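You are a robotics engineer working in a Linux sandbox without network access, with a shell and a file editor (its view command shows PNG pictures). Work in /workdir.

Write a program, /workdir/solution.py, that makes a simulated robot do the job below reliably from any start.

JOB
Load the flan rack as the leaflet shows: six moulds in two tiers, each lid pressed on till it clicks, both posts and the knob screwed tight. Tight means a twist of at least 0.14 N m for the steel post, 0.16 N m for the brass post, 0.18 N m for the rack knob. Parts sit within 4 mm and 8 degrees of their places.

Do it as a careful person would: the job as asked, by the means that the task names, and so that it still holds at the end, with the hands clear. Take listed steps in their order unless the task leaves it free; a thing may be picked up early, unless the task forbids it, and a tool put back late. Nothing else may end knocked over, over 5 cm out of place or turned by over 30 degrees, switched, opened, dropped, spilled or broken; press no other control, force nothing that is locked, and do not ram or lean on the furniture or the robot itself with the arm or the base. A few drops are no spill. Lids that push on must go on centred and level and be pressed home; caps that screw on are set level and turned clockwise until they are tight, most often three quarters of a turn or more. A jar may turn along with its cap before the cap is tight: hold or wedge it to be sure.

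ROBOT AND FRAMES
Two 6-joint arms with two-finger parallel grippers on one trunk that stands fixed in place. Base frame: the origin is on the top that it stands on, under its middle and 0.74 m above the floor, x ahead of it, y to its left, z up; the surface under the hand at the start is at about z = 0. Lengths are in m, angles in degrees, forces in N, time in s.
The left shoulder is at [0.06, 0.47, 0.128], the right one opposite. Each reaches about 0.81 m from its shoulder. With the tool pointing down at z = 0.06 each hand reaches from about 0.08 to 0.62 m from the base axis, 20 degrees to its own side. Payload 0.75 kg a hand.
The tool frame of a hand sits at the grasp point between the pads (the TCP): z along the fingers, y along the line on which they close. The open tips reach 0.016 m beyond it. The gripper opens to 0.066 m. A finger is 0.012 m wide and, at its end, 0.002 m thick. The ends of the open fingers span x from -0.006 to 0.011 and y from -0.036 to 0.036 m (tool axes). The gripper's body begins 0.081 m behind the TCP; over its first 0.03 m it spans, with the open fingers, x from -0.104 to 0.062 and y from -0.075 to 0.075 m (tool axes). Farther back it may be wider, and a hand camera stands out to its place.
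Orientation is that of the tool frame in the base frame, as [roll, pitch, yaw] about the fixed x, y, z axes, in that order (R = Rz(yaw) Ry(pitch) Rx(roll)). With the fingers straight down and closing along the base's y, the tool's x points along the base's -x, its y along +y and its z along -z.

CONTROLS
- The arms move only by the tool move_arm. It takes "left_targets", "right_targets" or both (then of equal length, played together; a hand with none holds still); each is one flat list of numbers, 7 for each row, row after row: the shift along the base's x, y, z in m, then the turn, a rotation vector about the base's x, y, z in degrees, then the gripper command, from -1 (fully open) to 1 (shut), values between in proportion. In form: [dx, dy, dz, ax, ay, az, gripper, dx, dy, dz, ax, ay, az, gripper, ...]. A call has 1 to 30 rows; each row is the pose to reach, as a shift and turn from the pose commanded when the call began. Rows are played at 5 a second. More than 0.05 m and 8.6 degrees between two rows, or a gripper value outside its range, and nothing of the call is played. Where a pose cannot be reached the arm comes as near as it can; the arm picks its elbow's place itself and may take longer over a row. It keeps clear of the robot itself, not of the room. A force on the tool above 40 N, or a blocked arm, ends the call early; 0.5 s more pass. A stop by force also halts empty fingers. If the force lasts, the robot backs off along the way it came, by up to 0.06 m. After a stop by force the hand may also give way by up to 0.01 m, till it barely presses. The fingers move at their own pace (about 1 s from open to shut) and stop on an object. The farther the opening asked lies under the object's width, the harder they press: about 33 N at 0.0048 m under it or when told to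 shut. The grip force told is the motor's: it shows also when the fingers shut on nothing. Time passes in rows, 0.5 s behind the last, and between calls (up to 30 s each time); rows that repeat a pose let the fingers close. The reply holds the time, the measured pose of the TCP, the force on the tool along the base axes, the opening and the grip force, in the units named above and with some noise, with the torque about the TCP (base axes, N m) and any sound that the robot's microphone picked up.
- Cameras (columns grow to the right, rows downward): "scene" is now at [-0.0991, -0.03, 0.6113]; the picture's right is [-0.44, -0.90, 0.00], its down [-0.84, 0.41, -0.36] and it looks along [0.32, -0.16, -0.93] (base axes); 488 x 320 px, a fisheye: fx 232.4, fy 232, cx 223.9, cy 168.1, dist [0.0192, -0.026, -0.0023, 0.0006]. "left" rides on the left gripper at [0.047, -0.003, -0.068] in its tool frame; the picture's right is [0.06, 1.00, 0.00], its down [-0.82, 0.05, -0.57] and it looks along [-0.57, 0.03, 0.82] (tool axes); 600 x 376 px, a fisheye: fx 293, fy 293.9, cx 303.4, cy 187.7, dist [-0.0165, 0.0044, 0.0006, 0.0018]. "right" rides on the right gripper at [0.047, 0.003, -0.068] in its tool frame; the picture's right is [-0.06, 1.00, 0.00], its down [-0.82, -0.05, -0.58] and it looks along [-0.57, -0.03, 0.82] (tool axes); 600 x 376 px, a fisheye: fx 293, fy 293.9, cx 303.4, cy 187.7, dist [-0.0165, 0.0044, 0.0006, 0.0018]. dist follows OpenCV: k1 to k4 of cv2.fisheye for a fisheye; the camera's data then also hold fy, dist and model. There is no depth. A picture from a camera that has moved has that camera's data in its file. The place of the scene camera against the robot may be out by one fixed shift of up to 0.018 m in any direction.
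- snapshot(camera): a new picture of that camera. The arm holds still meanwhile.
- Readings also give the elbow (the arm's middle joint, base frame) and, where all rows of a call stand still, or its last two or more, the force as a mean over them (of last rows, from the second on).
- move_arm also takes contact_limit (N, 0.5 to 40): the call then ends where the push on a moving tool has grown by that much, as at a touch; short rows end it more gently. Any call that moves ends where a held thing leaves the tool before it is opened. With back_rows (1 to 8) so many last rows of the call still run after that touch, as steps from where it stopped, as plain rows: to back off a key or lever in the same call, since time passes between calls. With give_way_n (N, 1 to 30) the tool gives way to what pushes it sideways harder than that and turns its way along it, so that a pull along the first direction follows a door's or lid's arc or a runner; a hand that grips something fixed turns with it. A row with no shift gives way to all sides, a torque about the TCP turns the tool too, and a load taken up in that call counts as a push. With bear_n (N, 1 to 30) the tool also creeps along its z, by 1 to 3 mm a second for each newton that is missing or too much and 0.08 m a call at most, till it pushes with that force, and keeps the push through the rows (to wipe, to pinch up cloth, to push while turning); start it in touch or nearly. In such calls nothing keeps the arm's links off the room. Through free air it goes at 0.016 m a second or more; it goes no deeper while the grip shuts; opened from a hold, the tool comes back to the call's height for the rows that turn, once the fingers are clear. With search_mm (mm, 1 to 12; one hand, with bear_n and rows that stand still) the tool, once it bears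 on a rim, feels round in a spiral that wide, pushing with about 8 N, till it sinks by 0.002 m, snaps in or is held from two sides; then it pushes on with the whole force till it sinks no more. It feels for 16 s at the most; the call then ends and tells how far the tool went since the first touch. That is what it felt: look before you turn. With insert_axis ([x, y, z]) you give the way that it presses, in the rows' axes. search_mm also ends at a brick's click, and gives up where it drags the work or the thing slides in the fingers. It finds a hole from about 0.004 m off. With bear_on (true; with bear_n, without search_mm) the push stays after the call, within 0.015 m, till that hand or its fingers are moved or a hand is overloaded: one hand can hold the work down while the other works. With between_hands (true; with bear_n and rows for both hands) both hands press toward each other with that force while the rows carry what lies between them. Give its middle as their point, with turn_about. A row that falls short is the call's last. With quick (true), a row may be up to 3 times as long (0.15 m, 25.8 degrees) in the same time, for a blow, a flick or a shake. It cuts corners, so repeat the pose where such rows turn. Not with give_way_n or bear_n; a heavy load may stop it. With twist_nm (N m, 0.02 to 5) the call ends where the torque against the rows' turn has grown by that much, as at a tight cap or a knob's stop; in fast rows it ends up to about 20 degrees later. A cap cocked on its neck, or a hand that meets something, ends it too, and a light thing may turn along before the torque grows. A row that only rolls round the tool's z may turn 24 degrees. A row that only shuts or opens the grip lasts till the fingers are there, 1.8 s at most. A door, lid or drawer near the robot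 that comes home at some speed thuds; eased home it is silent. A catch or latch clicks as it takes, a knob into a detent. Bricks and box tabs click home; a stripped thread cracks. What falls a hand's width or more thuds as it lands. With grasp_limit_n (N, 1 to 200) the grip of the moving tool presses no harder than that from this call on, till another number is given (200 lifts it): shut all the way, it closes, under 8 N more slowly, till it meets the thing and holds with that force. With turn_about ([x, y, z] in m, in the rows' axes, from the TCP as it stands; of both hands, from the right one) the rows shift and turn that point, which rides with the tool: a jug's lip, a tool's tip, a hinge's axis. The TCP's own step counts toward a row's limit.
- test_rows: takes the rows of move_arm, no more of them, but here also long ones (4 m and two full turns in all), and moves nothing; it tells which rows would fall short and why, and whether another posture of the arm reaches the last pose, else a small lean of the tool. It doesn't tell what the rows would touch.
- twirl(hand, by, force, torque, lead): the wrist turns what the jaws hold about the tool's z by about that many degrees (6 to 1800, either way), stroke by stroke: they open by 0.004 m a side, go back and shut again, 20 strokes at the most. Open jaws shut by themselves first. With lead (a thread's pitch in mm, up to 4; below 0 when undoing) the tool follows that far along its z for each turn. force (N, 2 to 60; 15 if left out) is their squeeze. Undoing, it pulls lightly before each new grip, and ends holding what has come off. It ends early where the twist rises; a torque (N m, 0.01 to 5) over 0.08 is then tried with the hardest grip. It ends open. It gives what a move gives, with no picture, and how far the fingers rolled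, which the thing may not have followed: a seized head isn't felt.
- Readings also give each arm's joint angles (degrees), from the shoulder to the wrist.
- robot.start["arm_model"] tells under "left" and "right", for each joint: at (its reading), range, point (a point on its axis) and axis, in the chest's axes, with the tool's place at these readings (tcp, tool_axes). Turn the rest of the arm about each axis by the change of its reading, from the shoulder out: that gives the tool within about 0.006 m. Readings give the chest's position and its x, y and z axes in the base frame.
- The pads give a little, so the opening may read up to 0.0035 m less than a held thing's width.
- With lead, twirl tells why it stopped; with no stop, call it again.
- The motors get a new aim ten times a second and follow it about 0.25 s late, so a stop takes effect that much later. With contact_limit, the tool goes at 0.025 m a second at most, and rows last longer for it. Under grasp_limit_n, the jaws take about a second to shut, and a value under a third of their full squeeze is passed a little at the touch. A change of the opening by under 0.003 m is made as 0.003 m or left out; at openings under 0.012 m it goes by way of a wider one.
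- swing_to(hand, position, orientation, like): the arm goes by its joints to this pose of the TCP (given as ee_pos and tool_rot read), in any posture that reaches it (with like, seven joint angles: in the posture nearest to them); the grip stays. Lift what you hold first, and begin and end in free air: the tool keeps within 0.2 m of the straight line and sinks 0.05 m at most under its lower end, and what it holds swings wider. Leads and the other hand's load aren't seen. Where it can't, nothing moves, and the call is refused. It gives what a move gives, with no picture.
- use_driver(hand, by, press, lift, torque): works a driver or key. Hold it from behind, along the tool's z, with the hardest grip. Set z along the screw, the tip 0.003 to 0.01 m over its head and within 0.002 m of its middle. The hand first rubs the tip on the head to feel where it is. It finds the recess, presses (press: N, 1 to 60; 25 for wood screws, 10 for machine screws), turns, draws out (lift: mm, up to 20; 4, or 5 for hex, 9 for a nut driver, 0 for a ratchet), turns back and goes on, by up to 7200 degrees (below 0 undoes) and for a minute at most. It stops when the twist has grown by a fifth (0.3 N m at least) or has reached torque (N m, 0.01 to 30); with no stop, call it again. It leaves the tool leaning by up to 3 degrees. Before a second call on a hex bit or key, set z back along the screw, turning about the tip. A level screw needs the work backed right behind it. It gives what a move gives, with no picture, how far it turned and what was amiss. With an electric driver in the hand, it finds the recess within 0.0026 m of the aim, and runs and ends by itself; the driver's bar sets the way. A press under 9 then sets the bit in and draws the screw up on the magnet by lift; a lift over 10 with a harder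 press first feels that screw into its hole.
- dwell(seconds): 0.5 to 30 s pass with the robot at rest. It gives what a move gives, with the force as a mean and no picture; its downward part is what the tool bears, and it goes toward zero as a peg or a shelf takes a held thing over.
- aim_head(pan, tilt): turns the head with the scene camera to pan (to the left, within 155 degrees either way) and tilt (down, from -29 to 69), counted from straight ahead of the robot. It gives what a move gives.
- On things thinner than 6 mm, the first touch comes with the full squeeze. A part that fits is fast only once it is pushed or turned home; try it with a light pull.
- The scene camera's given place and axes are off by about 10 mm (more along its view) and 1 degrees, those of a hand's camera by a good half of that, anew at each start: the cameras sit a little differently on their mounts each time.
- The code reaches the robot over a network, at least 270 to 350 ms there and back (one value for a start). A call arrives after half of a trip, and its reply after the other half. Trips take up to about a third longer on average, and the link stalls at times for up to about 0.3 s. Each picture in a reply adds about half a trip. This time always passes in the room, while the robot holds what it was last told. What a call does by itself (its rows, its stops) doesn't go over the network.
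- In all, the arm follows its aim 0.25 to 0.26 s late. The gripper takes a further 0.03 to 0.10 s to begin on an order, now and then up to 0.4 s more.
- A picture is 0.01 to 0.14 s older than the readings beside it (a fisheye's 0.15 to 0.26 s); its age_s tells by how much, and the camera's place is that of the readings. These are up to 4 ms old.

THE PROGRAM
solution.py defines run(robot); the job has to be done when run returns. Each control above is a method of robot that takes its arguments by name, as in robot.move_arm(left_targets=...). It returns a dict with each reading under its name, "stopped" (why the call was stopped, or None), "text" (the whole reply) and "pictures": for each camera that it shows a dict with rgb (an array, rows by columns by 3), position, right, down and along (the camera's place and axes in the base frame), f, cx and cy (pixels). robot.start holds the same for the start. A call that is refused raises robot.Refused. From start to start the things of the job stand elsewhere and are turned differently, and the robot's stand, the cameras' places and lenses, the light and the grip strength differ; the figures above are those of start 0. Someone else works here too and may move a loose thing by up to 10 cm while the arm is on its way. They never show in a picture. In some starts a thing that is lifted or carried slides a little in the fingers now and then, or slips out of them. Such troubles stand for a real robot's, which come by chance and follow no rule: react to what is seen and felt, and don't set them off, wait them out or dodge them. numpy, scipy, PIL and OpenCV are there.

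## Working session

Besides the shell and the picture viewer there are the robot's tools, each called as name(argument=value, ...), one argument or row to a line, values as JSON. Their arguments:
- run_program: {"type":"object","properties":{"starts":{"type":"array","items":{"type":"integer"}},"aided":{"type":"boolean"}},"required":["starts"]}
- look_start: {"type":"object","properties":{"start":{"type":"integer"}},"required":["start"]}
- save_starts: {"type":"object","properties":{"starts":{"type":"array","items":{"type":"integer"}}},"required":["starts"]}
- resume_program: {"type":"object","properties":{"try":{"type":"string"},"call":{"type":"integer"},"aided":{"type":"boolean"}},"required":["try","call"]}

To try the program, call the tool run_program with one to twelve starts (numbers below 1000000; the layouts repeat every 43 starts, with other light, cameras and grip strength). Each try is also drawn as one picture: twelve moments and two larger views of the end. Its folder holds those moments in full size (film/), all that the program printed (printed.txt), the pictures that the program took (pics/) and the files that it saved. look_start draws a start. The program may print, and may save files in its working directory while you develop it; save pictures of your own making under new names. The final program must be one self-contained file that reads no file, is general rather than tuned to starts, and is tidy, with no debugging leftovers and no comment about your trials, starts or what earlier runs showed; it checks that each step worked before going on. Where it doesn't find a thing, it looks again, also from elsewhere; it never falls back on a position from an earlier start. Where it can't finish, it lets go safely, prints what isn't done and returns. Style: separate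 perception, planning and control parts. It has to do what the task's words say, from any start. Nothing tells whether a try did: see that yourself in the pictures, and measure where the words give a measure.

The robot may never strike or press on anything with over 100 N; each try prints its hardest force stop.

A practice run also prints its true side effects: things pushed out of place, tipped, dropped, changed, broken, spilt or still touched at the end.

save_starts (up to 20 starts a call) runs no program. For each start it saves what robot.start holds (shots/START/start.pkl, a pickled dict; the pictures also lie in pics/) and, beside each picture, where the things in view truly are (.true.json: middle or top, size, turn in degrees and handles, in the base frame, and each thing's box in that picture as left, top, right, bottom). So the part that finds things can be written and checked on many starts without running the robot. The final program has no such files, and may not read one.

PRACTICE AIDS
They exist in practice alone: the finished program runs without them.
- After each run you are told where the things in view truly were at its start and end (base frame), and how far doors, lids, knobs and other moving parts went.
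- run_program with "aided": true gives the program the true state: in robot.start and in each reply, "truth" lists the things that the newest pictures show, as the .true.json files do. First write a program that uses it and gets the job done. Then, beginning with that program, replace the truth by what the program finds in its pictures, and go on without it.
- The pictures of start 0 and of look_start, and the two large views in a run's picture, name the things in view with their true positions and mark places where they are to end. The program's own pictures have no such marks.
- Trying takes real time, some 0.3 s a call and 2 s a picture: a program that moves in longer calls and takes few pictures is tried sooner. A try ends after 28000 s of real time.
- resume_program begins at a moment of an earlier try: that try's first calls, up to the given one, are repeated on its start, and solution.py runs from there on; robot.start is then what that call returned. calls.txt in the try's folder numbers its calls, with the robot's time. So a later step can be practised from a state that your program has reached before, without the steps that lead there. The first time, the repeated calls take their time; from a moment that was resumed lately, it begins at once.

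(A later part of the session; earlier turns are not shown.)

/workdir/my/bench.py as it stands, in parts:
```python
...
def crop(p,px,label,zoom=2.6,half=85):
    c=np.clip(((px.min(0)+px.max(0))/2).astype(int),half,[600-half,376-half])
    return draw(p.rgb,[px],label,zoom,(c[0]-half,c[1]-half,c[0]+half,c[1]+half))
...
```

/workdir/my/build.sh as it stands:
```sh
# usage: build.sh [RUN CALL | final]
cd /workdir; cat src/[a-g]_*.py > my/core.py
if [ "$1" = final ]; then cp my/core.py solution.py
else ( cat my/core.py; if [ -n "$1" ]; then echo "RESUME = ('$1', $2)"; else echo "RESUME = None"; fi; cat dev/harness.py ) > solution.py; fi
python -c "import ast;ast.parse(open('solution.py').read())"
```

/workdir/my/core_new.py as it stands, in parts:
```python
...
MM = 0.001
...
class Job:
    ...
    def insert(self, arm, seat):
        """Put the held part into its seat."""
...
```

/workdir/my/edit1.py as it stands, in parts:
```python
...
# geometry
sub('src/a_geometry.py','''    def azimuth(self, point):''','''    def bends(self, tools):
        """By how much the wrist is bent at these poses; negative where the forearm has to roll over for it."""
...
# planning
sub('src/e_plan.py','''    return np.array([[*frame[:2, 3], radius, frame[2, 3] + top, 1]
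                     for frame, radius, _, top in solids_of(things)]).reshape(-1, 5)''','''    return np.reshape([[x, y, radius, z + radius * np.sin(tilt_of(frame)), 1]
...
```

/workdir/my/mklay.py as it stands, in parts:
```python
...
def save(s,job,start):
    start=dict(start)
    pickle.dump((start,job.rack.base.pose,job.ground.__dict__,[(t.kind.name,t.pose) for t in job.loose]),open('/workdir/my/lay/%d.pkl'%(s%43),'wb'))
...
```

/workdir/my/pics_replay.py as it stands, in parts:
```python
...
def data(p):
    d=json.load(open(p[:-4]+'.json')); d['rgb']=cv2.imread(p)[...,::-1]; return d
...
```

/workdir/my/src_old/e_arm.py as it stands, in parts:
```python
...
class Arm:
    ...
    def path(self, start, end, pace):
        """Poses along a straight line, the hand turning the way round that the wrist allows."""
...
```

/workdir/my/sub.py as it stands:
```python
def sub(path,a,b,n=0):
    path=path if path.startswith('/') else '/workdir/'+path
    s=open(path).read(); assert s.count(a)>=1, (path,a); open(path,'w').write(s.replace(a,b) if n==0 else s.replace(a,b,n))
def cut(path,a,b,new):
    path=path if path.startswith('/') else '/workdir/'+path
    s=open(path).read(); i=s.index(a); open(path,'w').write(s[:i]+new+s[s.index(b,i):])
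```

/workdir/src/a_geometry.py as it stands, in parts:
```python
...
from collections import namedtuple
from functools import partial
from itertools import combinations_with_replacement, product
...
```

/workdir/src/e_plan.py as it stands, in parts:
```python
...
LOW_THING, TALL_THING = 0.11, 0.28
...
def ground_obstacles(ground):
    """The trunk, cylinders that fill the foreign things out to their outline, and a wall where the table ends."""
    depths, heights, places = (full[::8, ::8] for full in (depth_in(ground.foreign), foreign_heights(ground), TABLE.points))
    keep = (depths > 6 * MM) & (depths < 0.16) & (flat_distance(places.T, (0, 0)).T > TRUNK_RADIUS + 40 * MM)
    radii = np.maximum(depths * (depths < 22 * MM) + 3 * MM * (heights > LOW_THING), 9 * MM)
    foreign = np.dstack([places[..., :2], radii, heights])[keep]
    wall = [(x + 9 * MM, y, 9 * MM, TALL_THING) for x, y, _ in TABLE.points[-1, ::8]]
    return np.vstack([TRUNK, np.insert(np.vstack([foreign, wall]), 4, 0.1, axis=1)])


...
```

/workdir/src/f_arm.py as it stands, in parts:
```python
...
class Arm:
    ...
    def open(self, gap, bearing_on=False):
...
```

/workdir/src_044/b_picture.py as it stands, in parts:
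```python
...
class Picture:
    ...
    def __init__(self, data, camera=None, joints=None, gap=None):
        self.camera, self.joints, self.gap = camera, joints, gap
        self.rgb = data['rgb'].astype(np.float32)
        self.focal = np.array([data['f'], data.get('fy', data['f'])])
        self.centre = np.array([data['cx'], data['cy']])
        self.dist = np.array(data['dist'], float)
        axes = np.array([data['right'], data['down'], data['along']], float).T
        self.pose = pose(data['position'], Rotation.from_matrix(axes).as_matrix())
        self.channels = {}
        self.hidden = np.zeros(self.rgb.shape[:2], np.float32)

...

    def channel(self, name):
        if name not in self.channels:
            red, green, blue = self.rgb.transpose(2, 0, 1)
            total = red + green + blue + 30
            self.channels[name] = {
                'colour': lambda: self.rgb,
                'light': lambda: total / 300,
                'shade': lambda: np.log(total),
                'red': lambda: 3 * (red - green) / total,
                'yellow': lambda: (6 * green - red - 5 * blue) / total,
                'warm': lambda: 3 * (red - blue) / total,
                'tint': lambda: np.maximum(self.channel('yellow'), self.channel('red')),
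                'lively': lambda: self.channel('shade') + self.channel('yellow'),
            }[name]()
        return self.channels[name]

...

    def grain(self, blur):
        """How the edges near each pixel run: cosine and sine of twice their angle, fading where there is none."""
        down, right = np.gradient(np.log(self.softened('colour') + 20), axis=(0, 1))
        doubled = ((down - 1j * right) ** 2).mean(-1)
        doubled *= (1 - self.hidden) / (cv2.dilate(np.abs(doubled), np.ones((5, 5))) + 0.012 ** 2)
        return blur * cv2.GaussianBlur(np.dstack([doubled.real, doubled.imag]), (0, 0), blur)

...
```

```bash
cd /workdir; export OMP_NUM_THREADS=1 OPENBLAS_NUM_THREADS=1; pkill -f dry2.py; python - <<'E'
import sys; sys.path.insert(0,'my')
from sub import *
sub('src/e_plan.py','''    radii = np.maximum(depths * (depths < 22 * MM) + 3 * MM * (heights > LOW_THING), 9 * MM)
''','''    radii = np.where((depths < 22 * MM) & (heights > LOW_THING), depths + 3 * MM, 9 * MM)
''')
sub('src/e_plan.py','"""The trunk, cylinders that fill the foreign things out to their outline, and a wall where the table ends."""','"""The trunk, cylinders that fill the foreign things, right out to any upright side, and a wall behind the table."""')
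E
cat src/[a-g]_*.py > my/core_new.py
python my/dry2.py core_new 39 12 4 22 24 26 28 30 32 34 36 38 40 42 > /tmp/c.txt 2>&1 & python my/dry2.py core_new 5 7 9 23 25 27 29 31 33 37 41 20 35 3 > /tmp/d.txt 2>&1; wait; cat /tmp/c.txt /tmp/d.txt
```

```text
39 [ 522. -269.  151.] cpu 23 least 5 moL*-50/0 moR80/0 moL-50/10 moL-60/25 liR30/76 liR40/76 liR50/76 stL*-50/0 stR80/40 shL-67/56 brR30/0 moL*-70/0 moR80/3 moL-30/25 moL*-60/1 moR80/0 liR70/78 liR-30/88 liR40/103 coR10/5 knR-80/18[5]
12 [ 516. -314.  106.] cpu 19 least 14 moR70/8 moL-50/2 moR80/39 liR30/76 liR50/76 liR40/77 stL*-60/0 stR80/37 shL-7/66 brR20/0 moL*-60/0 moR80/0 moL-40/24 moL*-20/25 moR80/0 liR-60/90 liR30/103 liR90/133 coR0/4 knR20/0
4 [ 526. -313.  107.] cpu 20 least 10 moR60/12 moR70/34 moL*-80/0 moR80/0 liR10/76 liR30/76 liR70/76 stL*-50/0 stR80/41 shL*-37/37 shR98/5 brR20/0 moL*-50/0 moR80/2 moL*-100/14[10] moR80/2 moL*-30/24 moR80/1 liR30/76 liR-70/84 liR30/104 coR-10/5 knR20/0
22 [ 518. -274.  146.] cpu 15 least 11 moL-50/0 moR70/24 moL-50/0 liR80/76 liR20/76 liR30/76 stL*-50/0 stR80/40 shL-37/41 brR30/0 moL-60/22 moL*-90/0 moR80/1 moL-30/29 liR10/76 liR0/78 liR40/111[11] coR1/5 knR30/0
24 [ 510. -281.  139.] cpu 16 least 15 moL*-50/0 moR80/0 moL-40/0 moL-80/23 liR80/76 liR30/76 liR40/76 stL*-50/0 stR80/38 shL7/31 brR30/0 moL*-30/0 moR80/2 moL-60/0 moL-40/56 liR40/77 liR0/76 liR0/101 coR10/5 knR30/0
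26 [ 524. -282.  138.] cpu 19 least 18 moL*-50/0 moR70/0 moL-50/13 moL*-70/0 moR70/0 liR50/76 liR30/76 liR100/76 stL*-50/0 stR70/38 shL*-22/10 shR82/5 brR30/0 moL*-60/0 moR80/1 moL-40/34 moL*-40/0 moR80/0 liR40/77 liR20/105 liR0/88 coR9/5 knR30/0
28 [ 514. -278.  142.] cpu 15 least 15 moR70/33 moL-50/4 moL-60/12 liR50/76 liR20/76 liR40/76 stL*-50/0 stR80/41 shL-67/47 brR30/0 moL*-40/0 moR80/2 moL-70/24 moL-30/36 liR70/77 liR-10/82 liR0/102 coR10/5 knR30/0
30 [ 514. -279.  141.] cpu 19 least 15 moR70/25 moL*-50/0 moR80/0 moL-70/3 liR40/76 liR40/76 liR20/76 stL*-50/0 stR80/39 shL-37/53 brR30/0 moL*-70/0 moR80/4 moL*-40/0 moR80/0 moL-30/26 liR0/88 liR20/76 liR0/103 coR10/4 knR30/0
32 [ 524. -304.  116.] cpu 17 least 16 moL*-70/0 moR80/0 moL-50/1 moL-50/13 liR80/76 liR20/76 liR40/76 stL*-50/0 stR80/41 shL-67/48 brR30/0 moL*-60/0 moR80/2 moL-40/24 moL0/39 liR-20/77 liR-10/79 liR10/109 coR11/5 knR30/0
34 [ 522. -337.   83.] cpu 18 least 18 moR70/0 moL-50/26 moR80/36 liR10/76 liR-20/76 liR30/76 stL*-50/0 stR80/40 shL-67/79 brR20/0 moL*-50/0 moR80/3 moL*-70/0 moR80/1 moL*-40/24 moR80/1 liR40/77 liR30/76 liR30/102 coR-0/5 knR20/0
36 [ 528. -230.  190.] cpu 16 least 21 moL-50/2 moL*-80/0 moR80/0 moL-60/1 liR30/76 liR40/76 liR40/76 stL*-50/0 stR80/40 shL-53/42 brR30/0 moL-60/24 moL*-50/0 moR80/1 moL-20/25 liR40/76 liR50/77 liR10/81 coR-2/5 knR30/0
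38 [ 516. -283.  137.] cpu 14 least 11 moL-50/0 moL*-50/0 moR80/0 moL-60/1 liR70/76 liR30/76 liR40/76 stL*-50/0 stR80/41 shL-67/40 brR30/0 moL*-60/0 moR80/2 moL-70/13 moL-10/31 liR40/76 liR0/88 liR30/109[11] coR9/5 knR30/0
40 [ 524. -303.  117.] cpu 16 least 20 moR70/30 moL-70/0 moL*-40/0 moR80/0 liR80/76 liR30/76 liR40/76 stL*-50/0 stR80/38 shL7/56 brR30/0 moL*-60/0 moR80/1 moL-50/14 moL*-40/0 moR80/0 liR40/76 liR10/76 liR20/101 coR10/5 knR30/0
42 [ 518. -313.  107.] cpu 15 least 18 moL-50/36 moL-70/0 moL-60/12 liR90/76 liR20/76 liR30/76 stL-50/58 shL7/19 brR30/0 moL*-40/3 moR60/3 moL-50/0 moL-40/51 liR40/78 liR-10/76 liR10/101 coR9/5 knR30/0
5 [ 520. -268.  152.] cpu 17 least 18 moL-50/0 moL*-70/0 moR80/0 moL-60/0 liR20/76 liR40/76 liR50/76 stL*-50/0 stR80/41 shL-50/30 brR30/0 moL-40/4 moL*-50/0 moR80/1 moL-30/26 liR20/80 liR40/103 liR90/133 coR0/5 knR30/0
7 [ 510. -289.  131.] cpu 16 least 12 moR80/39 moL-50/0 moL-60/19 liR20/76 liR40/76 liR30/76 stL*-50/0 stR80/39 shL7/29 brR30/0 moL*-50/0 moR80/2 moL-60/1 moL-30/58 liR40/77 liR20/76 liR30/105 coR-1/5 knR100/8
9 [ 514. -334.   86.] cpu 18 least 6 moR60/12 moR70/36 moL-60/35 liR10/76 liR30/76 liR50/76 stL*-50/0 stR80/40 shL-52/66 brR20/0 moL-70/38 moR60/39 moL*-40/0 moR80/3 liR-100/88 liR70/98 liR30/105 coR-0/4 knR90/49[6]
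23 [ 534. -320.  100.] cpu 15 least 15 moR70/26 moL-50/5 moL-40/22 liR70/76 liR20/76 liR0/76 stL*-50/0 stR80/40 shL-52/54 brR30/0 moL*-60/0 moR80/2 moL-50/24 moL-30/44 liR30/77 liR0/78 liR0/89 coR10/4 knR30/0
25 [ 520. -279.  141.] cpu 17 least 18 moL*-50/0 moR80/0 moL-40/0 moL-60/8 liR80/76 liR40/76 liR30/76 stL*-50/0 stR80/40 shL-51/42 brR30/0 moL*-60/0 moR80/2 moL-80/12 moL-30/29 liR30/77 liR-40/86 liR0/103 coR11/5 knR30/0
27 [ 520. -282.  138.] cpu 18 least 20 moR70/40 moL-50/4 moL-50/15 liR20/76 liR30/76 liR50/76 stL*-50/0 stR80/41 shL-68/51 brR30/0 moL*-80/0 moR80/2 moL-30/24 moL-40/38 liR-30/79 liR30/112 liR90/112 coR10/5 knR30/0
29 [ 514. -269.  151.] cpu 14 least 11 moL-70/36 moL-40/0 moL-40/0 liR20/76 liR40/76 liR50/76 stL-50/41 shL-51/10 brR30/0 moL*-60/0 moR80/1 moL-60/0 moL-30/26 liR10/76 liR40/108 liR40/110[11] coR2/5 knR30/0
31 [ 524. -276.  144.] cpu 13 least 15 moR70/24 moL-80/0 moL-40/10 liR20/76 liR40/76 liR-10/76 stL*-50/0 stR80/41 shL-67/40 brR30/0 moL*-50/0 moR80/2 moL-60/8 moL-30/32 liR40/77 liR120/82 liR40/98 coR10/5 knR30/0
33 [ 516. -278.  142.] cpu 16 least 15 moL-50/24 moL*-70/0 moR80/0 moL-70/0 liR80/76 liR20/76 liR40/76 stL*-50/0 stR80/38 shL-22/36 brR30/0 moL*-60/0 moR80/0 moL*-40/0 moR80/0 moL-20/27 liR50/76 liR-10/77 liR0/105 coR0/5 knR30/0
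37 [ 514. -336.   84.] cpu 19 least 14 moR50/11 moR70/36 moR60/38 liR10/76 liR-20/76 liR80/76 stL*-50/0 stR80/40 shL-67/80 brR20/0 moL*-50/0 moR80/2 moL*-90/0 moR80/1 moL*-30/31 moR80/1 liR30/77 liR30/76 liR30/103 coR9/5 knR20/0
41 [ 520. -281.  139.] cpu 23 least 16 moL-60/42 moL*-70/0 moR70/0 moL-60/24 liR20/88 liR30/76 liR90/76 stL*-50/0 stR70/41 shL*-22/10 shR97/6 brR30/0 moL-40/74 moL*-40/0 moR80/1 moL-50/42 liR40/106 liR0/76 liR10/113 coR-0/5 knR60/6
20 [ 516. -275.  145.] cpu 18 least 13 moL*-50/0 moR80/0 moL-70/1 moL-60/12 liR40/76 liR20/76 liR40/76 stL*-50/0 stR80/41 shL-67/45 brR30/0 moL*-50/0 moR80/2 moL-60/22 moL-30/37 liR0/79 liR80/85 liR0/109 coR10/5 knR30/0
35 [ 526. -338.   82.] cpu 13 least 31 moR70/12 moL-60/36 moL*-50/0 moR80/0 liR30/76 liR10/76 liR50/76 stL*-50/0 stR80/40 shL-67/80 brR20/0 moL*-50/0 moR80/3 moL-50/52 TROUBLE no mould is in view
3 [ 518. -282.  138.] cpu 20 least 11 moR70/48 moL*-50/0 moR70/0 moL-50/12 liR90/88 liR20/76 liR40/76 stL*-50/0 stR70/39 shL*-22/1 shR37/6 brR30/1 moL*-60/0 moR80/47 moL*-40/0 moR80/0 moL0/36 liR40/111 liR10/76 liR20/110[11] coR10/8 knR30/12
```

```bash
cd /workdir; export OMP_NUM_THREADS=1; sh my/build.sh final; python my/dry.py 4 | cut -c1-300; diff runs/044_start34/solution.py solution.py; awk 'length>125' solution.py | wc -l; python -m pyflakes solution.py 2>/dev/null | head
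```

```text
4 cpu 22 t 914 moR4/12 moR8/34 moL*0/0 moR0/0 liR0/76 liR0/76 liR0/76 stL*0/0 stR0/41 shL*12/37 shR0/5 brR0/0 moL*0/0 moR0/2 moL*0/8 moR0/2 moL*8/24 moR0/1 liR0/76 liR0/82 liR8/108 coR0/5 knR0/0
8c8
< from itertools import product
---
> from itertools import combinations_with_replacement, product
27a28,31
> class Knock(Trouble):
>     """An arm has run into something."""
> 
> 
1328a1333
> LOW_THING, TALL_THING = 0.11, 0.28
1337a1343,1353
> def foreign_heights(ground):
>     """Foreign things are of unknown height: they are taken to rise steeply from their outline.
> 
>     One that has table on both sides, but hides all behind it, may be a board that leans back: its sides are upright.
>     """
>     on_right, on_left, beyond = (np.flip(np.logical_or.accumulate(np.flip(ground.table, flip), axis), flip)
>                                  for axis, flip in ((1, ()), (1, 1), (0, 0)))
>     from_front = maximum_filter1d(np.cumsum(on_right & on_left & ~beyond, 0), 31, axis=1) * Grid.STEP
>     return np.maximum(1.75 * depth_in(ground.foreign), np.clip(2 * from_front, LOW_THING, TALL_THING))
> 
> 
1339,1343c1355,1361
<     """Foreign things are of unknown height: they are taken to rise steeply from their outline."""
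<     depth, places = depth_in(ground.foreign)[::8, ::8], TABLE.points[::8, ::8]
<     keep = (depth > 6 * MM) & (depth < 0.16) & (flat_distance(places.T, (0, 0)).T > TRUNK_RADIUS + 40 * MM)
<     rows = np.ones(keep.sum())
<     return np.vstack([TRUNK, np.c_[places[keep][:, :2], 9 * MM * rows, np.maximum(1.75 * depth[keep], 0.11), 0.1 * rows]])
---
>     """The trunk, cylinders that fill the foreign things, right out to any upright side, and a wall behind the table."""
>     depths, heights, places = (full[::8, ::8] for full in (depth_in(ground.foreign), foreign_heights(ground), TABLE.points))
>     keep = (depths > 6 * MM) & (depths < 0.16) & (flat_distance(places.T, (0, 0)).T > TRUNK_RADIUS + 40 * MM)
>     radii = np.where((depths < 22 * MM) & (heights > LOW_THING), depths + 3 * MM, 9 * MM)
>     foreign = np.dstack([places[..., :2], radii, heights])[keep]
>     wall = [(x + 9 * MM, y, 9 * MM, TALL_THING) for x, y, _ in TABLE.points[-1, ::8]]
>     return np.vstack([TRUNK, np.insert(np.vstack([foreign, wall]), 4, 0.1, axis=1)])
1374c1392,1394
<     beside, above, _ = spacings(tools, points, obstacles, margin + 5 * MM)
---
>     """By how much each pose has to be raised to keep the margin, which may differ from pose to pose."""
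>     margin = np.reshape(margin, (-1, 1, 1)).astype(np.float32)
>     beside, above, _ = spacings(tools, points, obstacles, margin.max() + 5 * MM)
1528,1529c1548,1552
< def route(kin, start, goal, points, obstacles, pace=28 * MM):
<     """Poses that lead up, over or round the obstacles as low as may be, and down to the goal."""
---
> def route(kin, start, goal, points, obstacles):
>     """Poses that lead up, over or round the obstacles as low as may be, and down to the goal.
> 
>     If a wide margin cannot be kept, it is narrowed, near the two ends at first, and the hand goes more slowly.
>     """
1532,1533c1555,1556
<     for margin in (15 * MM, 9 * MM, 4 * MM, MM):
<         best, best_cost = None, np.inf
---
>     for margin, at_ends in combinations_with_replacement((15 * MM, 9 * MM, 4 * MM, MM), 2):
>         best, best_cost, pace = None, np.inf, np.interp(at_ends, [4 * MM, 15 * MM], [10 * MM, 28 * MM])
1538c1561,1562
<             lifts = lift_needed(fine, points, obstacles, margin)
---
>             from_ends = np.min([flat_distance(fine[:, :3, 3].T, end[:3, 3]) for end in (start, goal)], axis=0)
>             lifts = lift_needed(fine, points, obstacles, np.minimum(at_ends + from_ends / 5, margin))
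1696c1720,1721
<             raise Trouble('the %s arm was stopped: %s' % (self.side, reply['stopped']))
---
>             sort = Knock if 'force' in str(reply['stopped']) else Trouble
>             raise sort('the %s arm was stopped: %s' % (self.side, reply['stopped']))
2168c2193
<         if direct and (things[0].staged or tilt_of(-direct.grasp) < 9 * DEG):
---
>         if direct and (things[0].staged or (tilt_of(-direct.grasp) < 9 * DEG and direct.cost < 3 * STAGING_COST)):
2539a2565,2566
>                 if isinstance(trouble, Knock):
>                     self.doubts.append('a knock may have shaken parts out of their places')
2555c2582,2585
<     print('Not done: %s.' % ', '.join(job.undone()) if job.undone() else 'The rack is loaded.')
---
>     if job.undone():
>         print('Not done: %s.' % ', '.join(job.undone()))
>     else:
>         print('All parts have been put on.' if job.doubts else 'The rack is loaded.')
0
```

run_program(
  starts=[82,93,181,184,177,176,175,213,172,186,193,201],
)

```text
start 82: the simulator could not run this start; take another

start 93: the simulator could not run this start; take another

start 181: the program ran to its end; ended at 2863 s after 1424 calls; force stops 0; side effects: none; picture: runs/047_start181/film.png
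truly, at the start (base frame, m): flan rack base middle [0.227, -0.129, 0.013], turned -97.0 degrees; flan mould middle [0.234, 0.195, 0.027], turned -178.0 degrees; flan mould middle [0.14, 0.2, 0.021], turned 123.0 degrees; flan mould middle [0.233, 0.11, 0.027], turned -90.0 degrees; flan mould middle [0.298, 0.05, 0.027], turned -90.0 degrees; flan mould middle [0.384, 0.05, 0.027], turned -90.0 degrees; flan mould middle [0.46, 0.085, 0.027], turned 1.0 degrees; rack shelf middle [0.406, 0.232, 0.013], turned -90.0 degrees; rack cover middle [0.406, -0.472, 0.013], turned -90.0 degrees; mould lid middle [0.233, -0.53, 0.017], turned -90.0 degrees; mould lid middle [0.233, -0.44, 0.017], turned -90.0 degrees; mould lid middle [0.054, -0.31, 0.011], turned -65.0 degrees; mould lid middle [0.298, -0.29, 0.017], turned -90.0 degrees; mould lid middle [0.384, -0.29, 0.017], turned -90.0 degrees; mould lid middle [0.468, -0.29, 0.017], turned -90.0 degrees; steel post middle [0.312, 0.118, 0.052], turned -90.0 degrees
truly, at the end (base frame, m): flan rack base middle [0.227, -0.129, 0.013], turned -97.0 degrees; flan mould middle [0.171, -0.123, 0.035], turned 164.0 degrees; flan mould middle [0.261, -0.085, 0.106], turned 116.0 degrees; flan mould middle [0.249, -0.181, 0.035], turned -107.0 degrees; flan mould middle [0.261, -0.084, 0.035], turned -79.0 degrees; flan mould middle [0.248, -0.182, 0.106], turned -148.0 degrees; flan mould middle [0.172, -0.122, 0.106], turned -85.0 degrees; rack shelf middle [0.227, -0.13, 0.089], turned -97.0 degrees; rack cover middle [0.227, -0.13, 0.16], turned -44.0 degrees; mould lid middle [0.261, -0.084, 0.062], turned -24.0 degrees; mould lid middle [0.248, -0.182, 0.132], turned -76.0 degrees; mould lid middle [0.171,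 -0.123, 0.062], turned -37.0 degrees; mould lid middle [0.249, -0.181, 0.062], turned -95.0 degrees; mould lid middle [0.172, -0.122, 0.132], turned -60.0 degrees; steel post middle [0.227, -0.129, 0.06], turned -82.0 degrees; brass post middle [0.227, -0.129, 0.136], turned -107.0 degrees
Trouble: the brass post does not show on its stud.
Trouble: the brass post does not show on its stud.
Trouble: the fingers do not get round the brass post.
The rack is loaded.

start 184: the simulator could not run this start; take another

start 177: the simulator could not run this start; take another

start 176: the simulator could not run this start; take another

start 175: the simulator could not run this start; take another

start 213: the program ran to its end; ended at 2175 s after 1133 calls; force stops 0; side effects: none; picture: runs/047_start213/film.png
truly, at the start (base frame, m): flan rack base middle [0.376, -0.068, 0.013], turned -103.0 degrees; flan mould middle [0.233, 0.34, 0.027], turned -90.0 degrees; flan mould middle [0.143, 0.256, 0.021], turned 162.0 degrees; flan mould middle [0.222, 0.17, 0.027], turned -17.0 degrees; flan mould middle [0.298, 0.1, 0.027], turned -90.0 degrees; flan mould middle [0.387, 0.123, 0.027], turned -123.0 degrees; flan mould middle [0.468, 0.1, 0.027], turned -90.0 degrees; rack shelf middle [0.406, 0.282, 0.013], turned -90.0 degrees; rack cover middle [0.406, -0.422, 0.013], turned -90.0 degrees; mould lid middle [0.233, -0.48, 0.017], turned -90.0 degrees; mould lid middle [0.233, -0.39, 0.017], turned -90.0 degrees; mould lid middle [0.029, -0.199, 0.011], turned -58.0 degrees; mould lid middle [0.29, -0.247, 0.017], turned -91.0 degrees; mould lid middle [0.384, -0.24, 0.017], turned -90.0 degrees; mould lid middle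 [0.468, -0.24, 0.017], turned -90.0 degrees; steel post middle [0.312, 0.168, 0.052], turned -90.0 degrees
truly, at the end (base frame, m): flan rack base middle [0.376, -0.068, 0.013], turned -103.0 degrees; flan mould middle [0.393, -0.12, 0.106], turned -134.0 degrees; flan mould middle [0.321, -0.056, 0.035], turned -92.0 degrees; flan mould middle [0.322, -0.055, 0.106], turned -138.0 degrees; flan mould middle [0.415, -0.026, 0.106], turned -124.0 degrees; rack shelf middle [0.376, -0.067, 0.089], turned -103.0 degrees; rack cover middle [0.377, -0.068, 0.16], turned -41.0 degrees; mould lid middle [0.393, -0.12, 0.132], turned -25.0 degrees; mould lid middle [0.321, -0.056, 0.062], turned -101.0 degrees; mould lid middle [0.415, -0.026, 0.132], turned -73.0 degrees; mould lid middle [0.322, -0.055, 0.132], turned -65.0 degrees; brass post middle [0.376, -0.068, 0.136], turned -96.0 degrees; rack knob middle [0.376, -0.068, 0.181], turned -17.0 degrees; lid tray middle [0.348, -0.36, 0.006], turned -90.0 degrees; yellow t-shirt middle [0.391, 0.518, 0.037], its own corners (two of the hem, then the upper outer ends) [[0.388, 0.522, 0.029], [0.397, 0.513, 0.006], [0.413, 0.587, 0.006], [0.402, 0.438, 0.026]], the middle of its top edge [0.453, 0.522, 0.01], 21% lying open; mould tray middle [0.348, 0.22, 0.006], turned -90.0 degrees
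Trouble: the mould is not where it was seen.
The rack is loaded.

start 172: the program ran to its end; ended at 2268 s after 1208 calls; force stops 0; side effects: none; picture: runs/047_start172/film.png
truly, at the start (base frame, m): flan rack base middle [0.331, -0.063, 0.013], turned -170.0 degrees; flan mould middle [0.226, 0.27, 0.027], turned 71.0 degrees; flan mould middle [0.156, 0.152, 0.021], turned -176.0 degrees; flan mould middle [0.233, 0.16, 0.027], turned -90.0 degrees; flan mould middle [0.298, 0.1, 0.027], turned -90.0 degrees; flan mould middle [0.384, 0.1, 0.027], turned -90.0 degrees; flan mould middle [0.462, 0.131, 0.027], turned 26.0 degrees; rack shelf middle [0.406, 0.282, 0.013], turned -90.0 degrees; rack cover middle [0.406, -0.422, 0.013], turned -90.0 degrees; mould lid middle [0.233, -0.48, 0.017], turned -90.0 degrees; mould lid middle [0.233, -0.39, 0.017], turned -90.0 degrees; mould lid middle [0.084, -0.242, 0.011], turned -167.0 degrees; mould lid middle [0.268, -0.231, 0.017], turned 145.0 degrees; mould lid middle [0.384, -0.24, 0.017], turned -90.0 degrees; mould lid middle [0.468, -0.24, 0.017], turned -90.0 degrees; steel post middle [0.312, 0.168, 0.052], turned -90.0 degrees
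truly, at the end (base frame, m): flan rack base middle [0.331, -0.063, 0.013], turned -170.0 degrees; flan mould middle [0.383, -0.082, 0.035], turned 13.0 degrees; flan mould middle [0.289, -0.1, 0.106], turned 155.0 degrees; flan mould middle [0.321, -0.009, 0.106], turned -111.0 degrees; flan mould middle [0.321, -0.008, 0.035], turned -98.0 degrees; flan mould middle [0.288, -0.1, 0.035], turned -107.0 degrees; flan mould middle [0.383, -0.082, 0.106], turned -60.0 degrees; rack shelf middle [0.331, -0.064, 0.089], turned -169.0 degrees; rack cover middle [0.332, -0.063, 0.16], turned -79.0 degrees; mould lid middle [0.321, -0.009, 0.132], turned -41.0 degrees; mould lid middle [0.288, -0.1, 0.062], turned -48.0 degrees; mould lid middle [0.321, -0.008, 0.062], turned -156.0 degrees; mould lid middle [0.383, -0.082, 0.062], turned 126.0 degrees; mould lid middle [0.289, -0.1, 0.132], turned -30.0 degrees; rack knob middle [0.331, -0.063, 0.181], turned -75.0 degrees; lid tray middle [0.348, -0.36, 0.006], turned -90.0 degrees
Trouble: the right arm was stopped: stopped in row 5 (right hand): the held thing left the tool; the commanded pose is now the measured one.
The rack is loaded.

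start 186: the simulator could not run this start; take another

start 193: the simulator could not run this start; take another

start 201: the simulator could not run this start; take another
```

```bash
cd /workdir; ls -d runs/04[4-9]* | tr '\n' ' '; ls -la --time-style=full-iso runs | tail -16; df -h /workdir | tail -1; free -g | head -2; du -sh runs; python - <<'E'
from PIL import Image
M=Image.new('RGB',(1280,1200))
for k,s in enumerate((181,213,172)):
    M.paste(Image.open('runs/047_start%d/film.png'%s).crop((0,600,1280,1000)),(0,400*k))
M.save('/tmp/m1.png')
E
```

```text
runs/044_start34 runs/044_start35 runs/044_start36 runs/044_start37 runs/044_start38 runs/044_start39 runs/044_start40 runs/044_start41 runs/044_start42 runs/044_start75 runs/047_start172 runs/047_start175 runs/047_start176 runs/047_start177 runs/047_start181 runs/047_start184 runs/047_start186 runs/047_start193 runs/047_start201 runs/047_start213 runs/047_start82 runs/047_start93 drwxr-xr-x   4 agent agent 4096 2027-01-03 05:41:07.822303185 +0000 044_start40
drwxr-xr-x   4 agent agent 4096 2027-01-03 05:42:16.866300084 +0000 044_start41
drwxr-xr-x   4 agent agent 4096 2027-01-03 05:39:06.866308617 +0000 044_start42
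drwxr-xr-x   4 agent agent 4096 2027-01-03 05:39:04.026308744 +0000 044_start75
drwxr-xr-x   4 agent agent 4096 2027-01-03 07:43:23.789973735 +0000 047_start172
drwxr-xr-x   4 agent agent 4096 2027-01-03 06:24:28.422186395 +0000 047_start175
drwxr-xr-x   4 agent agent 4096 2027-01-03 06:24:50.566185400 +0000 047_start176
drwxr-xr-x   4 agent agent 4096 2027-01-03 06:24:07.638777037 +0000 047_start177
drwxr-xr-x   4 agent agent 4096 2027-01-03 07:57:59.129934424 +0000 047_start181
drwxr-xr-x   4 agent agent 4096 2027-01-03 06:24:07.631984079 +0000 047_start184
drwxr-xr-x   4 agent agent 4096 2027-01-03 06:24:50.530185402 +0000 047_start186
drwxr-xr-x   4 agent agent 4096 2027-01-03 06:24:07.631984079 +0000 047_start193
drwxr-xr-x   4 agent agent 4096 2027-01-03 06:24:28.250186402 +0000 047_start201
drwxr-xr-x   4 agent agent 4096 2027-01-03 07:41:06.713979891 +0000 047_start213
drwxr-xr-x   4 agent agent 4096 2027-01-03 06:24:49.426185451 +0000 047_start82
drwxr-xr-x   4 agent agent 4096 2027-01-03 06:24:07.631984079 +0000 047_start93
/dev/vda        252G  5.1G   77G   7% /
               total        used        free      shared  buff/cache   available
Mem:               3           0           3           0           0           3
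3.4G	runs
```

View /tmp/m1.png

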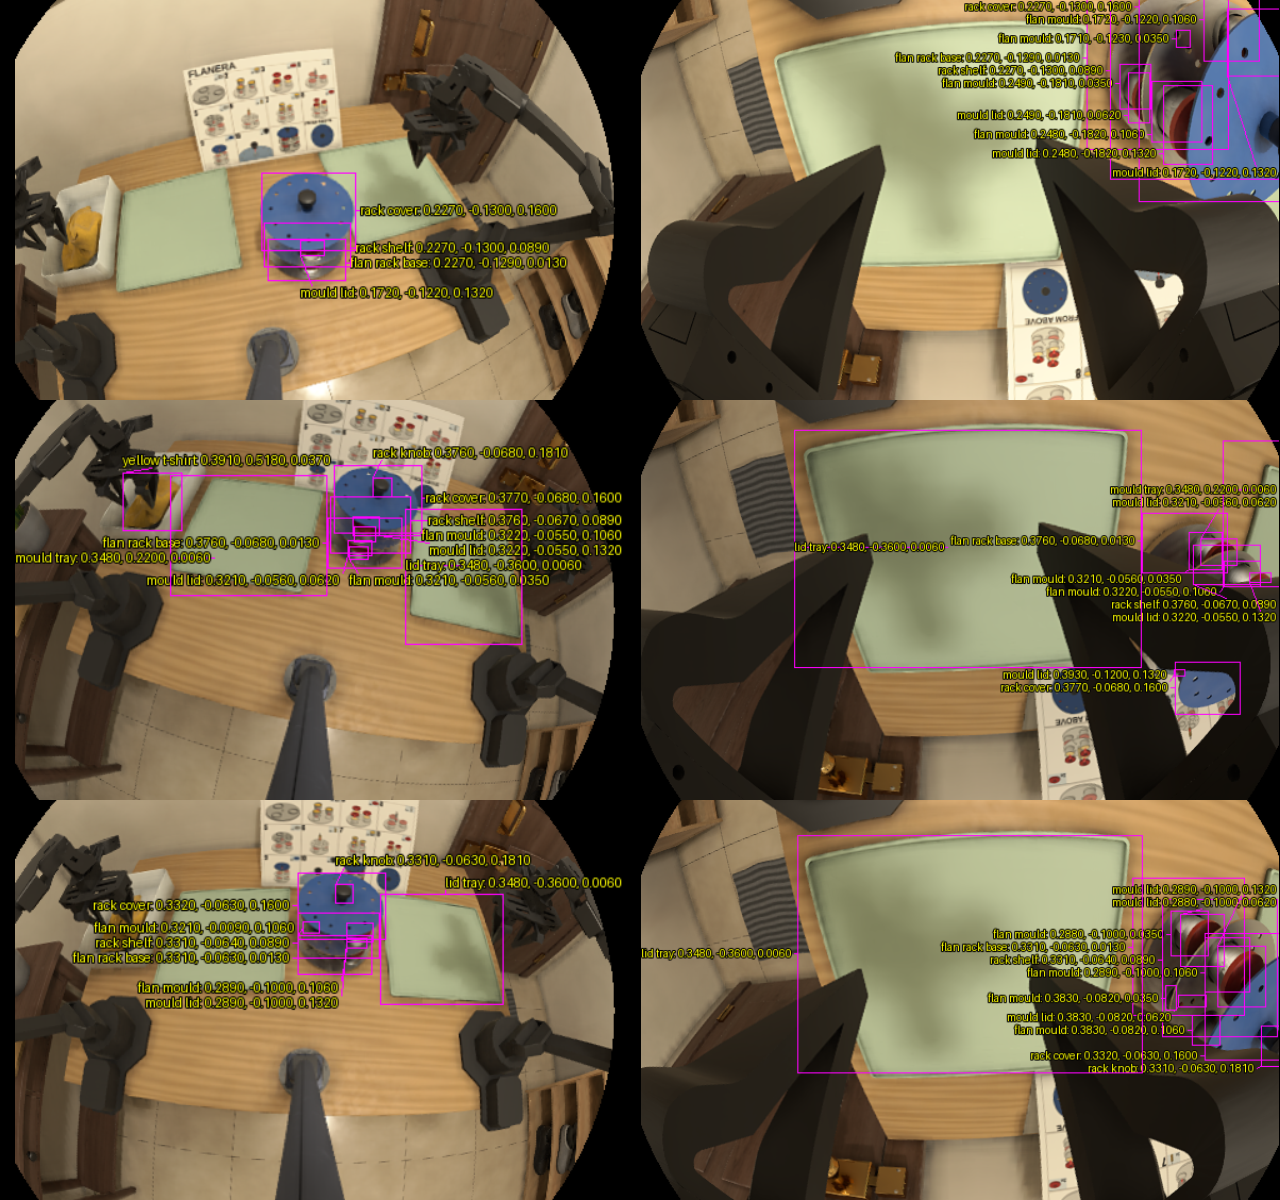

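```bash
cd /workdir; for s in 82 93 184 177 176 175 186 193 201 172 181 213; do echo "$s: $(ls runs/047_start$s | tr '\n' ' ') pics $(ls runs/047_start$s/pics 2>/dev/null | wc -l) first $(ls -tr --time-style=+%H:%M -l runs/047_start$s/pics 2>/dev/null | sed -n 2p | awk '{print $6}') last $(ls -t --time-style=+%H:%M:%S -l runs/047_start$s/pics 2>/dev/null | sed -n 2p | awk '{print $6,$7}')"; done; for s in 34 35 39 75; do echo "$s first $(ls -tr --time-style=+%H:%M -l runs/044_start$s/pics | sed -n 2p | awk '{print $6}') last $(ls -t --time-style=+%H:%M -l runs/044_start$s/pics | sed -n 2p | awk '{print $6,$7}')"; done; dmesg 2>/dev/null | tail -5; free -m; ps aux --sort=-rss | head -5 | cut -c1-200
```

```text
82: pics printed.txt solution.py  pics 62 first 00:00 last 00:00:00 000_left.json
93: pics printed.txt solution.py  pics 62 first 00:00 last 00:00:00 000_left.json
184: pics printed.txt solution.py  pics 62 first 00:00 last 00:00:00 000_left.json
177: pics printed.txt solution.py  pics 62 first 00:00 last 00:00:00 000_left.json
176: pics printed.txt solution.py  pics 62 first 00:00 last 00:00:00 000_left.json
175: pics printed.txt solution.py  pics 62 first 00:00 last 00:00:00 000_left.json
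186: pics printed.txt solution.py  pics 62 first 00:00 last 00:00:00 000_left.json
193: pics printed.txt solution.py  pics 62 first 00:00 last 00:00:00 000_left.json
201: pics printed.txt solution.py  pics 62 first 00:00 last 00:00:00 000_left.json
172: calls.txt film film.png pics printed.txt solution.py  pics 334 first 00:00 last 00:00:00 000_left.json
181: calls.txt film film.png pics printed.txt solution.py  pics 432 first 00:00 last 00:00:00 000_left.json
213: calls.txt film film.png pics printed.txt solution.py  pics 324 first 00:00 last 00:00:00 000_left.json
34 first 00:00 last 00:00 000_left.json
35 first 00:00 last 00:00 000_left.json
39 first 00:00 last 00:00 000_left.json
75 first 00:00 last 00:00 000_left.json
               total        used        free      shared  buff/cache   available
Mem:            3987         434        3537          13         266        3552
Swap:              0           0           0
USER       PID %CPU %MEM    VSZ   RSS TTY      STAT START   TIME COMMAND
root         1  0.6  0.3  66960 14176 ?        S<Ll Jan02   4:09 /process_api --firecracker-init --addr 0.0.0.0:2024 --max-ws-buffer-size 32768 --block-local-connections --log-vsock-port 5002 --contro
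agent    20708  0.0  0.1   7112  4224 ?        R    08:00   0:00 ps aux --sort=-rss
agent    20710  0.0  0.0   7696  3380 ?        S    08:00   0:00 cut -c1-200
```

```bash
cd /workdir; export OMP_NUM_THREADS=1 OPENBLAS_NUM_THREADS=1; python - <<'E'
import sys; sys.path.insert(0,'my')
from sub import *
sub('src/b_picture.py',"self.rgb = data['rgb'].astype(np.float32)","self.rgb = np.array(data['rgb'])")
sub('src/b_picture.py',"self.channels = {}","self.soft = {}")
cut('src/b_picture.py','    def channel(self, name):','    def grain(','''    @lru_cache(maxsize=12)
    def channel(self, name):
        colour = self.rgb.astype(np.float32)
        red, green, blue = colour.transpose(2, 0, 1)
        total = red + green + blue + 30
        return {
            'colour': lambda: colour,
            'light': lambda: total / 300,
            'shade': lambda: np.log(total),
            'red': lambda: 3 * (red - green) / total,
            'yellow': lambda: (6 * green - red - 5 * blue) / total,
            'warm': lambda: 3 * (red - blue) / total,
            'tint': lambda: np.maximum(self.channel('yellow'), self.channel('red')),
            'lively': lambda: self.channel('shade') + self.channel('yellow'),
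        }[name]()

    def softened(self, name):
        if name not in self.soft:
            self.soft[name] = cv2.GaussianBlur(self.channel(name), (0, 0), 1.1)
        return self.soft[name]

''')
sub('src/a_geometry.py','from functools import partial','from functools import lru_cache, partial')
E
sh my/build.sh final; grep -n "\.channel(\|softened(" src/*.py | cut -c1-190; python my/dry.py 4 | cut -c1-120 & python /tmp/mem.py; wait
```

```text
src/b_picture.py:48:            'tint': lambda: np.maximum(self.channel('yellow'), self.channel('red')),
src/b_picture.py:49:            'lively': lambda: self.channel('shade') + self.channel('yellow'),
src/b_picture.py:52:    def softened(self, name):
src/b_picture.py:54:            self.soft[name] = cv2.GaussianBlur(self.channel(name), (0, 0), 1.1)
src/b_picture.py:59:        down, right = np.gradient(np.log(self.softened('colour') + 20), axis=(0, 1))
src/b_picture.py:88:        image = self.channel(edges.channel)
src/c_parts.py:323:    outside, inside = (picture.sample(picture.channel('shade'),
src/d_search.py:15:    image = picture.softened(edges.channel)
src/d_search.py:195:        return picture.sample(picture.channel(channel), pixels), picture.shows(pixels) & steep
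src/d_search.py:323:            total += counts @ pair_contrast(kind, *picture.sample(picture.softened(channel), picture.project(points)))
src/d_search.py:370:    yellows = picture.sample(picture.softened('yellow'), pixels)
src/d_search.py:426:            is_blue = np.median(picture.sample(picture.channel('warm'), picture.project(place + around))) < -0.15
4 cpu 25 t 914 moR4/12 moR8/34 moL*0/0 moR0/0 liR0/76 liR0/76 liR0/76 stL*0/0 stR0/41 shL*12/37 shR0/5 brR0/0 moL*0/0 mo
imports (97, 103)
finger_mount (137, 137) (158, 239)
finger_mount (158, 239) (165, 246)
solve_calibration (239, 281) (240, 281)
solve_calibration (240, 281) (240, 281)
solve_calibration (240, 283) (240, 283)
solve_calibration (240, 283) (240, 283)
take_stock (240, 283) (294, 294)
(294, 294) 52.101132199 7f4da56ccf1e8d97117b0e3612bca1d2
```

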